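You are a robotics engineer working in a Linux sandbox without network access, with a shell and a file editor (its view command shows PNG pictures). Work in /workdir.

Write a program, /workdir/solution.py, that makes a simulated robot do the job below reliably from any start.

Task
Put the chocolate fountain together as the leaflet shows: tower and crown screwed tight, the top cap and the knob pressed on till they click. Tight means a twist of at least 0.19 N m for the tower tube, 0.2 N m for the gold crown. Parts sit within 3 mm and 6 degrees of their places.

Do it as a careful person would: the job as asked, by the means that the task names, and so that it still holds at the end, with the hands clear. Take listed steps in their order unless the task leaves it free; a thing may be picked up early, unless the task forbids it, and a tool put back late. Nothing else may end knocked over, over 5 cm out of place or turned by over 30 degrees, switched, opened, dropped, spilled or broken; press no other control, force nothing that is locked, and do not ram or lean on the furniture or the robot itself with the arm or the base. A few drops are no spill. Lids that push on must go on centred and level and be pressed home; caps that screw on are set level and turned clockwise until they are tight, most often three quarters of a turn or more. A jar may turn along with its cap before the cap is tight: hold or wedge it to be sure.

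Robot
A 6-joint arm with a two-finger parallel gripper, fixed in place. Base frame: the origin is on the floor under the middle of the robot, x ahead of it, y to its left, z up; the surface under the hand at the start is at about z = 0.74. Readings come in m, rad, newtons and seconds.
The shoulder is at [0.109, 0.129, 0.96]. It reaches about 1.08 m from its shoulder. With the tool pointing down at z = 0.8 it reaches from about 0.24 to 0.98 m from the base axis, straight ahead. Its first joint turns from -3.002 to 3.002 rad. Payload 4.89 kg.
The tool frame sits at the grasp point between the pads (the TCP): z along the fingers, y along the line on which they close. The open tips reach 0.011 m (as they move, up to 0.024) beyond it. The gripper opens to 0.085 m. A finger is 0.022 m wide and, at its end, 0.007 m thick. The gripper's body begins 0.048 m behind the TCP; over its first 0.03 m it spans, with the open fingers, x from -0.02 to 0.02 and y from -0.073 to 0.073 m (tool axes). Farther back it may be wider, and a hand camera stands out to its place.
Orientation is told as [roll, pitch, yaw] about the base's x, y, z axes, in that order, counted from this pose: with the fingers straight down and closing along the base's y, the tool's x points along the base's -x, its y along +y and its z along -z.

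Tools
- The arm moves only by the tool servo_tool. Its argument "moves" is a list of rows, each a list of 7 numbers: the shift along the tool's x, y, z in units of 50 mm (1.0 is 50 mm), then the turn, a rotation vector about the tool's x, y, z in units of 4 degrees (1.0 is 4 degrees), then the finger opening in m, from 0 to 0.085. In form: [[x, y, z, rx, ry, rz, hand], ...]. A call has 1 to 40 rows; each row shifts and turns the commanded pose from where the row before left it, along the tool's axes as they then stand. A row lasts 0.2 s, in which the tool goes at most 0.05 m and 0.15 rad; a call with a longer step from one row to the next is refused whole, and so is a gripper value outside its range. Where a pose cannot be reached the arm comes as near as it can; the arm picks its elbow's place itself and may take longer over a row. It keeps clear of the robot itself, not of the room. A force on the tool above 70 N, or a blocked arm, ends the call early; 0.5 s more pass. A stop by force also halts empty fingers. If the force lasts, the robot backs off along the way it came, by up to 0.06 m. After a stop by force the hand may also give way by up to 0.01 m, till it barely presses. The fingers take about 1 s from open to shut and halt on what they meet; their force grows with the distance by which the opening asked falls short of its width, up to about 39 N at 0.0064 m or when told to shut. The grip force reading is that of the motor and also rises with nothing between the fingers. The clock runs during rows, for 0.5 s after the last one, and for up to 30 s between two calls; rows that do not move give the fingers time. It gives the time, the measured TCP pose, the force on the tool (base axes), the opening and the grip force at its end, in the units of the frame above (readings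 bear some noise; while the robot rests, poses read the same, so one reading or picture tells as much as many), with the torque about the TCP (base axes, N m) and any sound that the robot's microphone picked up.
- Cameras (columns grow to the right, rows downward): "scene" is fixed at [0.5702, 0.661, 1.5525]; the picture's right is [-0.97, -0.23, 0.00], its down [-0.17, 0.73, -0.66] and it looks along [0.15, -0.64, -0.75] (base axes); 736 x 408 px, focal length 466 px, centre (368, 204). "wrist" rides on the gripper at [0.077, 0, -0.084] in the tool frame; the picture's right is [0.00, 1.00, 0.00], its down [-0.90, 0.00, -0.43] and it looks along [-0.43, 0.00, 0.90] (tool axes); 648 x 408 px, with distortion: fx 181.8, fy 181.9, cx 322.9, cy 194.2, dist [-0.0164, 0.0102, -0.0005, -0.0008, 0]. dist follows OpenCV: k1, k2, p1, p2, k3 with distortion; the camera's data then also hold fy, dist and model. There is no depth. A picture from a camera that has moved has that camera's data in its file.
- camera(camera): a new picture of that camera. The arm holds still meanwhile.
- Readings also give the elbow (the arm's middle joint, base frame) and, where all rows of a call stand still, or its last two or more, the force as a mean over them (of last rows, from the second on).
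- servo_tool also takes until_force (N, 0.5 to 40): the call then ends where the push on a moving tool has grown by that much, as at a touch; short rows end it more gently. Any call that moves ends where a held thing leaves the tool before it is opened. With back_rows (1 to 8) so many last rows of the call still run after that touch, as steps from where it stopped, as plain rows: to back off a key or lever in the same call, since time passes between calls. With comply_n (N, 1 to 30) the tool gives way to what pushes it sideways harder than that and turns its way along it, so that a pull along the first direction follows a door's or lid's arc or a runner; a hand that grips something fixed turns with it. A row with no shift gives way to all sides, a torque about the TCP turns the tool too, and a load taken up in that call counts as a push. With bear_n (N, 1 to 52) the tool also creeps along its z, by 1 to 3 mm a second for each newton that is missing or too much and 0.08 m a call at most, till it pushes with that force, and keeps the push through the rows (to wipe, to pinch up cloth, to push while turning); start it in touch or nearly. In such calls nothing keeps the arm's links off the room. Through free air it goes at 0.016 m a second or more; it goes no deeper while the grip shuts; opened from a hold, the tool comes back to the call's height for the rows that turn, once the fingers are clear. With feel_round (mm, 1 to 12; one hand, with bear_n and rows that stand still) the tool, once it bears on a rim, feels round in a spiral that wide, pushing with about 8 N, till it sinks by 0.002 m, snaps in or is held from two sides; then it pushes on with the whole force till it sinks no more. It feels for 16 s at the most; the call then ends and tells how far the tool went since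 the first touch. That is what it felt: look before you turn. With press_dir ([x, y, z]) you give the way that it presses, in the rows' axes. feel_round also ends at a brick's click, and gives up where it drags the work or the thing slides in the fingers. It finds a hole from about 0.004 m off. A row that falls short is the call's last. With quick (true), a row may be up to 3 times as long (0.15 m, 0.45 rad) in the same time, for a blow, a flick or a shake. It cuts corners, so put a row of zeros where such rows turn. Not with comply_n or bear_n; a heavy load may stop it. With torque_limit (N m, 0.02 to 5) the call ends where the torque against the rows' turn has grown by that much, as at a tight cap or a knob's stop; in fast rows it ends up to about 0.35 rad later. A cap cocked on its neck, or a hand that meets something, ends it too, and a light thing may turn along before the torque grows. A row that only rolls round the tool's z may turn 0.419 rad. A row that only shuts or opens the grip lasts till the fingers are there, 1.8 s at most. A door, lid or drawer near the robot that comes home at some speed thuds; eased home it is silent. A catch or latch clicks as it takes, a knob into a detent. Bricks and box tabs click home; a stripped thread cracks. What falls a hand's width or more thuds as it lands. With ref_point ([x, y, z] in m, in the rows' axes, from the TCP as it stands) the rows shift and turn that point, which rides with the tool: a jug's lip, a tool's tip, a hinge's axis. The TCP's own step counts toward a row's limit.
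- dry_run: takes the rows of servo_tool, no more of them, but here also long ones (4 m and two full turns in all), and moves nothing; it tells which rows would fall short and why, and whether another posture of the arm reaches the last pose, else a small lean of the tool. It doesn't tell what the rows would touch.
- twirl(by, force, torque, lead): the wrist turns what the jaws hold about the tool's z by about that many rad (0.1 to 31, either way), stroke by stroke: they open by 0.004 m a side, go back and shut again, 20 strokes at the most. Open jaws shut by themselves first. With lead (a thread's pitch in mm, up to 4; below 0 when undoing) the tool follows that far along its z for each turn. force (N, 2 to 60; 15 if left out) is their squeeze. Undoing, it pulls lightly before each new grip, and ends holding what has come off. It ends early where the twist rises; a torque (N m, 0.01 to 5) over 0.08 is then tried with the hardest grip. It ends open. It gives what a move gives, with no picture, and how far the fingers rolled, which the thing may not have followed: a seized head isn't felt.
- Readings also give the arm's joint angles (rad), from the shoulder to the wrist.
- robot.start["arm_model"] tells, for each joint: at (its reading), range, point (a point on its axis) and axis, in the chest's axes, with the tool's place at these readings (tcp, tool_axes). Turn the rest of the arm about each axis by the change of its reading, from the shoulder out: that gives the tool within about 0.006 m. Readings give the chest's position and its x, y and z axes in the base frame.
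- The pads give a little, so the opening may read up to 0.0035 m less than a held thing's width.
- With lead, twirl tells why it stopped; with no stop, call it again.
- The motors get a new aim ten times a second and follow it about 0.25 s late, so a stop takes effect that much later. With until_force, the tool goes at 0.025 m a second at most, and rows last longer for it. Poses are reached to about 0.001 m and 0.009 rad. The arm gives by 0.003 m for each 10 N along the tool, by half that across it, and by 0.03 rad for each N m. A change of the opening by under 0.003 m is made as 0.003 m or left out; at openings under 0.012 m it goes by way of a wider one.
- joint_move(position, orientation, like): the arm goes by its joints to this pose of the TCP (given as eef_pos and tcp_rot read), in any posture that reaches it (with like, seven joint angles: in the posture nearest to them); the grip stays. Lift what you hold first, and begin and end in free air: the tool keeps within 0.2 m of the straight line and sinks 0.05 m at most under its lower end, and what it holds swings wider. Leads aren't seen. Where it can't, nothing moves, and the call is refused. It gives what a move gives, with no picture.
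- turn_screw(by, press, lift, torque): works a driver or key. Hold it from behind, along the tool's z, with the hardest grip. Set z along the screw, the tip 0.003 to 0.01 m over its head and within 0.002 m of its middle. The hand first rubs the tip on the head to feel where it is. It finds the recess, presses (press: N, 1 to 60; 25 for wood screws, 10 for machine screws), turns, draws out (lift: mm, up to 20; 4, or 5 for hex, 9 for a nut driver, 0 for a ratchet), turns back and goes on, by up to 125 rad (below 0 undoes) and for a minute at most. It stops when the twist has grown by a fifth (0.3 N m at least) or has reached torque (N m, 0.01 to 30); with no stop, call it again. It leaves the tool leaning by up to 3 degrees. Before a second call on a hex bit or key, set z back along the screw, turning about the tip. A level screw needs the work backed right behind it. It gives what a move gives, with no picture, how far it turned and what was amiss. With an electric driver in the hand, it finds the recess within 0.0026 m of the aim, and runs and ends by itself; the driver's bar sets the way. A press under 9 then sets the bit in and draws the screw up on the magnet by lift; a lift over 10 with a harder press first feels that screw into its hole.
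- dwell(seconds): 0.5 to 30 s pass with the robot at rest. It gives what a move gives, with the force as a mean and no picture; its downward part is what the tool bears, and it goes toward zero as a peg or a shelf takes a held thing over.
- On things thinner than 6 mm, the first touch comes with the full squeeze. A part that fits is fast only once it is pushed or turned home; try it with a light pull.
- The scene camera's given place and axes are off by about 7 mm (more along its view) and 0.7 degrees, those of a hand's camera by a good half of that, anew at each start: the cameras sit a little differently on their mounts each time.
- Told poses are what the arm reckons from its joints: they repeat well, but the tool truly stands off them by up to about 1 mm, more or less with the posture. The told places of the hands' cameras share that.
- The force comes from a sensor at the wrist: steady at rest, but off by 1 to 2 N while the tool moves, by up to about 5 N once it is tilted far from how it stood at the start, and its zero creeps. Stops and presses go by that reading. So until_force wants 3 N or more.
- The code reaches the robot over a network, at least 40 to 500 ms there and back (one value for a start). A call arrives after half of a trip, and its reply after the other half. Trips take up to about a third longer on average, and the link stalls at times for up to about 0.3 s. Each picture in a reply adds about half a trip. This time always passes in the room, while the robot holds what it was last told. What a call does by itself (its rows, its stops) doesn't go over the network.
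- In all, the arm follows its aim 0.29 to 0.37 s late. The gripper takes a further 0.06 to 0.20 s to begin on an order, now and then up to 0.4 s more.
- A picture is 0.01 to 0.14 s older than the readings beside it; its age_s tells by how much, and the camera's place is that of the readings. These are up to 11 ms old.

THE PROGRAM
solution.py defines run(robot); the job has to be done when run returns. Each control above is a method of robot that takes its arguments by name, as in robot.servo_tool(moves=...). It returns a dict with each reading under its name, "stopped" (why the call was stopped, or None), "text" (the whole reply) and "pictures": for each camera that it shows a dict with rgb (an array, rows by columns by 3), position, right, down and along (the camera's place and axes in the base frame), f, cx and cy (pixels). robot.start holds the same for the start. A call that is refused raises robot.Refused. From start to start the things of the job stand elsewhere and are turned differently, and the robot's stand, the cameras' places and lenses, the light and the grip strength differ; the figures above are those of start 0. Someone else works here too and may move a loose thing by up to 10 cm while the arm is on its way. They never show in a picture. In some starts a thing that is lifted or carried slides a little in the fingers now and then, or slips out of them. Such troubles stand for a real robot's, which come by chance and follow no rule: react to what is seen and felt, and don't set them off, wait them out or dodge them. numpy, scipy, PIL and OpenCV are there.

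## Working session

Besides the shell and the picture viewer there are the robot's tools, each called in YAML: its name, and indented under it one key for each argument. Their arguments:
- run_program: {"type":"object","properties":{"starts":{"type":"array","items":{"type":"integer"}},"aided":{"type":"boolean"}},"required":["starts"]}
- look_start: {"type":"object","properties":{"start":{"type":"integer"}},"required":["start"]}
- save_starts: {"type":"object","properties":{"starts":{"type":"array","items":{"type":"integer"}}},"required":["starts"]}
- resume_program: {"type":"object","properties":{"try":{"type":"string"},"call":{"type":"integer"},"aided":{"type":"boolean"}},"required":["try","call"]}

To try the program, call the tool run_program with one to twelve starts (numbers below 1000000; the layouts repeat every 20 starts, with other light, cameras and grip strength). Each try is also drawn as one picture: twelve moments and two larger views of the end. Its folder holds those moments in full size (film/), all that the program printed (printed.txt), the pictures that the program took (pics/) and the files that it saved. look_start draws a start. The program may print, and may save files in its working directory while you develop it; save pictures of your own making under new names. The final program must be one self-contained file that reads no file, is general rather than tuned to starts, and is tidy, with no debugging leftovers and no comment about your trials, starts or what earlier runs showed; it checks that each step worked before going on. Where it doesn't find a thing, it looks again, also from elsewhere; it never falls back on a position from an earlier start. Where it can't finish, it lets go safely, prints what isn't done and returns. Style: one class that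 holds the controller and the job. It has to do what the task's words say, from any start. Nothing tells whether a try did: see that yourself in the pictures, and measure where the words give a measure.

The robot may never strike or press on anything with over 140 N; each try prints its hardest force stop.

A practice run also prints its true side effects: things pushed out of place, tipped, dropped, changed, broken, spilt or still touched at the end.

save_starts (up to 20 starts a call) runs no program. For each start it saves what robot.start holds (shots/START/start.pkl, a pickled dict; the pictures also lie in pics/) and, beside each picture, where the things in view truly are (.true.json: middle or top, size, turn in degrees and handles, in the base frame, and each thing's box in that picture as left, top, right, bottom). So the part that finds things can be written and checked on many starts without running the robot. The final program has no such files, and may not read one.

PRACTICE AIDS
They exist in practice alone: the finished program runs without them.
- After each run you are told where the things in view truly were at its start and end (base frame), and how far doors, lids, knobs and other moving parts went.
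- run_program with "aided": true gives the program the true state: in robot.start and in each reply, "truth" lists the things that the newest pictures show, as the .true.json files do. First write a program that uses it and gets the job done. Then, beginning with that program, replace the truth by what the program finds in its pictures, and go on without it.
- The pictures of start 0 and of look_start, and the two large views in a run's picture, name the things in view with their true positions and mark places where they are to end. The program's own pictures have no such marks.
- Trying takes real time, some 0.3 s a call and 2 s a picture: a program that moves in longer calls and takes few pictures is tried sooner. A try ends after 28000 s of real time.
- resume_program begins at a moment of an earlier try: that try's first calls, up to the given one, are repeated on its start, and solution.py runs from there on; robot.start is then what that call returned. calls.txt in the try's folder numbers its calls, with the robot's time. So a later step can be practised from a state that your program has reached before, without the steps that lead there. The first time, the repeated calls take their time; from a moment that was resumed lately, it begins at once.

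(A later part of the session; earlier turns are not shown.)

run_program:
  starts: [213,225,310]
  aided: true

```text
start 213: the program ran to its end; ended at 748 s after 353 calls; force stops 0; side effects: none; picture: runs/069_start213/film.png
truly, at the start (base frame, m): fountain base middle [0.422, -0.693, 0.789], turned -137.0 degrees; auger middle [0.574, -0.629, 0.837], turned -135.0 degrees; pierced guard ring middle [0.539, -0.532, 0.761], turned 107.0 degrees; large fountain tier middle [0.716, -0.496, 0.763], turned -168.0 degrees; black spacer middle [0.451, -0.511, 0.759], turned 152.0 degrees; middle fountain tier middle [0.254, -0.968, 0.764], turned 172.0 degrees; black spacer middle [0.248, -0.722, 0.757], turned -111.0 degrees; small fountain tier middle [0.55, -0.375, 0.762], turned 135.0 degrees; tower tube middle [0.344, -0.858, 0.834], turned -135.0 degrees; gold crown middle [0.293, -0.807, 0.761], turned -135.0 degrees; white top cap middle [0.197, -0.826, 0.761], turned 48.0 degrees; red knob middle [0.125, -0.846, 0.757], turned 53.0 degrees; blue tier board middle [0.584, -0.533, 0.751], turned -135.0 degrees
truly, at the end (base frame, m): fountain base middle [0.422, -0.693, 0.789], turned -137.0 degrees; auger middle [0.441, -0.715, 0.891], turned -138.0 degrees; large fountain tier middle [0.442, -0.716, 0.863], turned 169.0 degrees; middle fountain tier middle [0.442, -0.715, 0.905], turned -168.0 degrees; small fountain tier middle [0.442, -0.715, 0.947], turned 65.0 degrees; gold crown middle [0.442, -0.715, 0.977], turned 58.0 degrees; white top cap middle [0.442, -0.715, 0.997], turned 68.0 degrees; red knob middle [0.355, -0.621, 0.78], turned 80.0 degrees; blue peg board middle [0.258, -0.86, 0.752], turned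 -135.0 degrees; fountain leaflet middle [0.6, -0.935, 0.873], turned -143.0 degrees; blue tier board middle [0.584, -0.533, 0.751], turned -135.0 degrees
The small tier slipped out of the fingers.

start 225: the program ran to its end; ended at 605 s after 334 calls; force stops 0; side effects: none; picture: runs/069_start225/film.png
truly, at the start (base frame, m): fountain base middle [0.474, -0.615, 0.789], turned -135.0 degrees; auger middle [0.661, -0.563, 0.837], turned -137.0 degrees; pierced guard ring middle [0.612, -0.51, 0.761], turned -137.0 degrees; large fountain tier middle [0.787, -0.432, 0.765], turned -50.0 degrees; black spacer middle [0.51, -0.44, 0.756], turned -84.0 degrees; middle fountain tier middle [0.338, -0.899, 0.764], turned 129.0 degrees; black spacer middle [0.314, -0.646, 0.756], turned 19.0 degrees; small fountain tier middle [0.639, -0.349, 0.765], turned 104.0 degrees; tower tube middle [0.415, -0.788, 0.834], turned -135.0 degrees; gold crown middle [0.364, -0.737, 0.761], turned -135.0 degrees; white top cap middle [0.176, -0.796, 0.757], turned 152.0 degrees; red knob middle [0.258, -0.796, 0.757], turned -168.0 degrees
truly, at the end (base frame, m): fountain base middle [0.474, -0.615, 0.789], turned -135.0 degrees; auger middle [0.495, -0.636, 0.891], turned -136.0 degrees; large fountain tier middle [0.495, -0.637, 0.863], turned -70.0 degrees; middle fountain tier middle [0.495, -0.636, 0.905], turned 141.0 degrees; small fountain tier middle [0.495, -0.636, 0.947], turned 79.0 degrees; gold crown middle [0.495, -0.636, 0.977], turned 51.0 degrees; white top cap middle [0.495, -0.636, 0.997], turned -177.0 degrees; red knob middle [0.405, -0.546, 0.78], turned -139.0 degrees; blue peg board middle [0.328, -0.789, 0.752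], turned -135.0 degrees; fountain leaflet middle [0.662, -0.844, 0.873], turned -134.0 degrees

start 310: the program ran to its end; ended at 633 s after 328 calls; force stops 0; side effects: none; picture: runs/069_start310/film.png
truly, at the start (base frame, m): fountain base middle [0.62, 0.343, 0.789], turned -43.0 degrees; auger middle [0.6, 0.544, 0.837], turned -43.0 degrees; pierced guard ring middle [0.551, 0.491, 0.761], turned -43.0 degrees; large fountain tier middle [0.447, 0.692, 0.763], turned -100.0 degrees; black spacer middle [0.497, 0.435, 0.759], turned 146.0 degrees; middle fountain tier middle [0.897, 0.211, 0.765], turned -177.0 degrees; black spacer middle [0.724, 0.209, 0.759], turned -45.0 degrees; small fountain tier middle [0.423, 0.508, 0.765], turned 51.0 degrees; tower tube middle [0.823, 0.308, 0.834], turned -45.0 degrees; gold crown middle [0.772, 0.257, 0.761], turned -45.0 degrees; white top cap middle [0.766, 0.144, 0.761], turned -19.0 degrees; red knob middle [0.837, 0.074, 0.753], turned -26.0 degrees
truly, at the end (base frame, m): fountain base middle [0.62, 0.343, 0.789], turned -43.0 degrees; large fountain tier middle [0.64, 0.365, 0.863], turned -136.0 degrees; middle fountain tier middle [0.64, 0.364, 0.905], turned -161.0 degrees; small fountain tier middle [0.64, 0.364, 0.947], turned 31.0 degrees; gold crown middle [0.64, 0.364, 0.977], turned 138.0 degrees; white top cap middle [0.64, 0.364, 0.997], turned -1.0 degrees; red knob middle [0.552, 0.271, 0.78], turned -2.0 degrees; blue tier board middle [0.505, 0.552, 0.751], turned -43.0 degrees
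```

```bash
cd /workdir && for s in 213 225 310; do for d in runs/*_start$s; do echo "$d: $(grep 'slipped out' $d/printed.txt | tr '\n' ' ')"; done; done; echo; echo "starts run more than once, with slips:"; for s in $(ls runs | sed 's/.*_start//' | sort -n | uniq -d); do if grep -qs "slipped out" runs/*_start$s/printed.txt; then for d in runs/*_start$s; do echo "$d: $(grep 'slipped out' $d/printed.txt | sed 's/ slipped out.*//;s/.*The //' | tr '\n' ',')"; done; fi; done; diff <(sed -n '/def carries/,/def route/p' dev/fountain_v8.py) <(sed -n '/def carries/,/def route/p' dev/fountain.py)
```

```text
runs/050_start213: The knob slipped out of the fingers. 
runs/069_start213: The small tier slipped out of the fingers. 
runs/051_start225: The knob slipped out of the fingers. 
runs/069_start225: 
runs/054_start310: The cap slipped out of the fingers. The knob slipped out of the fingers. 
runs/055_start310: 
runs/069_start310: 

starts run more than once, with slips:
runs/050_start213: knob,
runs/069_start213: small tier,
runs/051_start225: knob,
runs/069_start225: 
runs/053_start251: large tier,
runs/067_start251: 
runs/066_start291: guard,
runs/067_start291: small tier,crown,
runs/054_start310: cap,knob,
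runs/055_start310: 
runs/069_start310: 
runs/061_start313: crown,
runs/067_start313: 
5,7c5,6
<         poses, axis = self.forward(np.linspace(start, goal, 4)), self.things['bowl'].pos
<         offsets = poses.rot @ middle(self.held)
<         first, *_, last = poses.pos + offsets - axis
---
>         ends, axis, offset = self.forward([start, goal]), self.things['bowl'].pos, middle(self.held)
>         first, last = ends.pos + ends.rot @ offset - axis
9c8
<         beside, vias = SHAPES['bowl'].radius + self.held.shape.radius + 0.02, []
---
>         beside, vias, chains = SHAPES['bowl'].radius + self.held.shape.radius + 0.02, [], []
11,14c10,17
<             arc = begin * (end / begin) ** np.array([0.45, 0.85])
<             for rise, out in product((0, 0.02, 0.04), (0, 0.03, 0.06, 0.1)):
<                 spots = arc * np.maximum((beside + out) / np.abs(arc), 1)
<                 vias.append(np.c_[spots.real, spots.imag, np.full(2, max(first[2], last[2]) + rise)])
---
>             shares = np.arange(1, 10) / 10
>             line, arc = begin + (end - begin) * shares, begin * (end / begin) ** shares
>             choices = product((0, 0.01, 0.025, 0.05, 0.08), (0, 0.01, 0.02, 0.05, 0.1), (0, 0.04))
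>             for rise, out, bow in sorted(choices, key=lambda choice: np.dot(choice, (2, 1, 1))):
>                 track = arc if bow else line
>                 spots = np.exp(1j * np.angle(track)) * np.maximum(beside + out, np.abs(track))
>                 heights = np.maximum(first[2] + rise, last[2] * ramp(np.abs(track - end), 0.17, 0.07))
>                 vias.append(np.c_[spots.real, spots.imag, heights])
19c22,24
<         chains = [np.vstack([start, self.inverse(axis + via - offsets[1:3], poses.rot[1:3]), goal]) for via in vias]
---
>         for via in vias:
>             rot = self.forward(np.linspace(start, goal, len(via) + 2)[1:-1]).rot
>             chains.append(np.vstack([start, self.inverse(axis + via - rot @ offset, rot), goal]))
```

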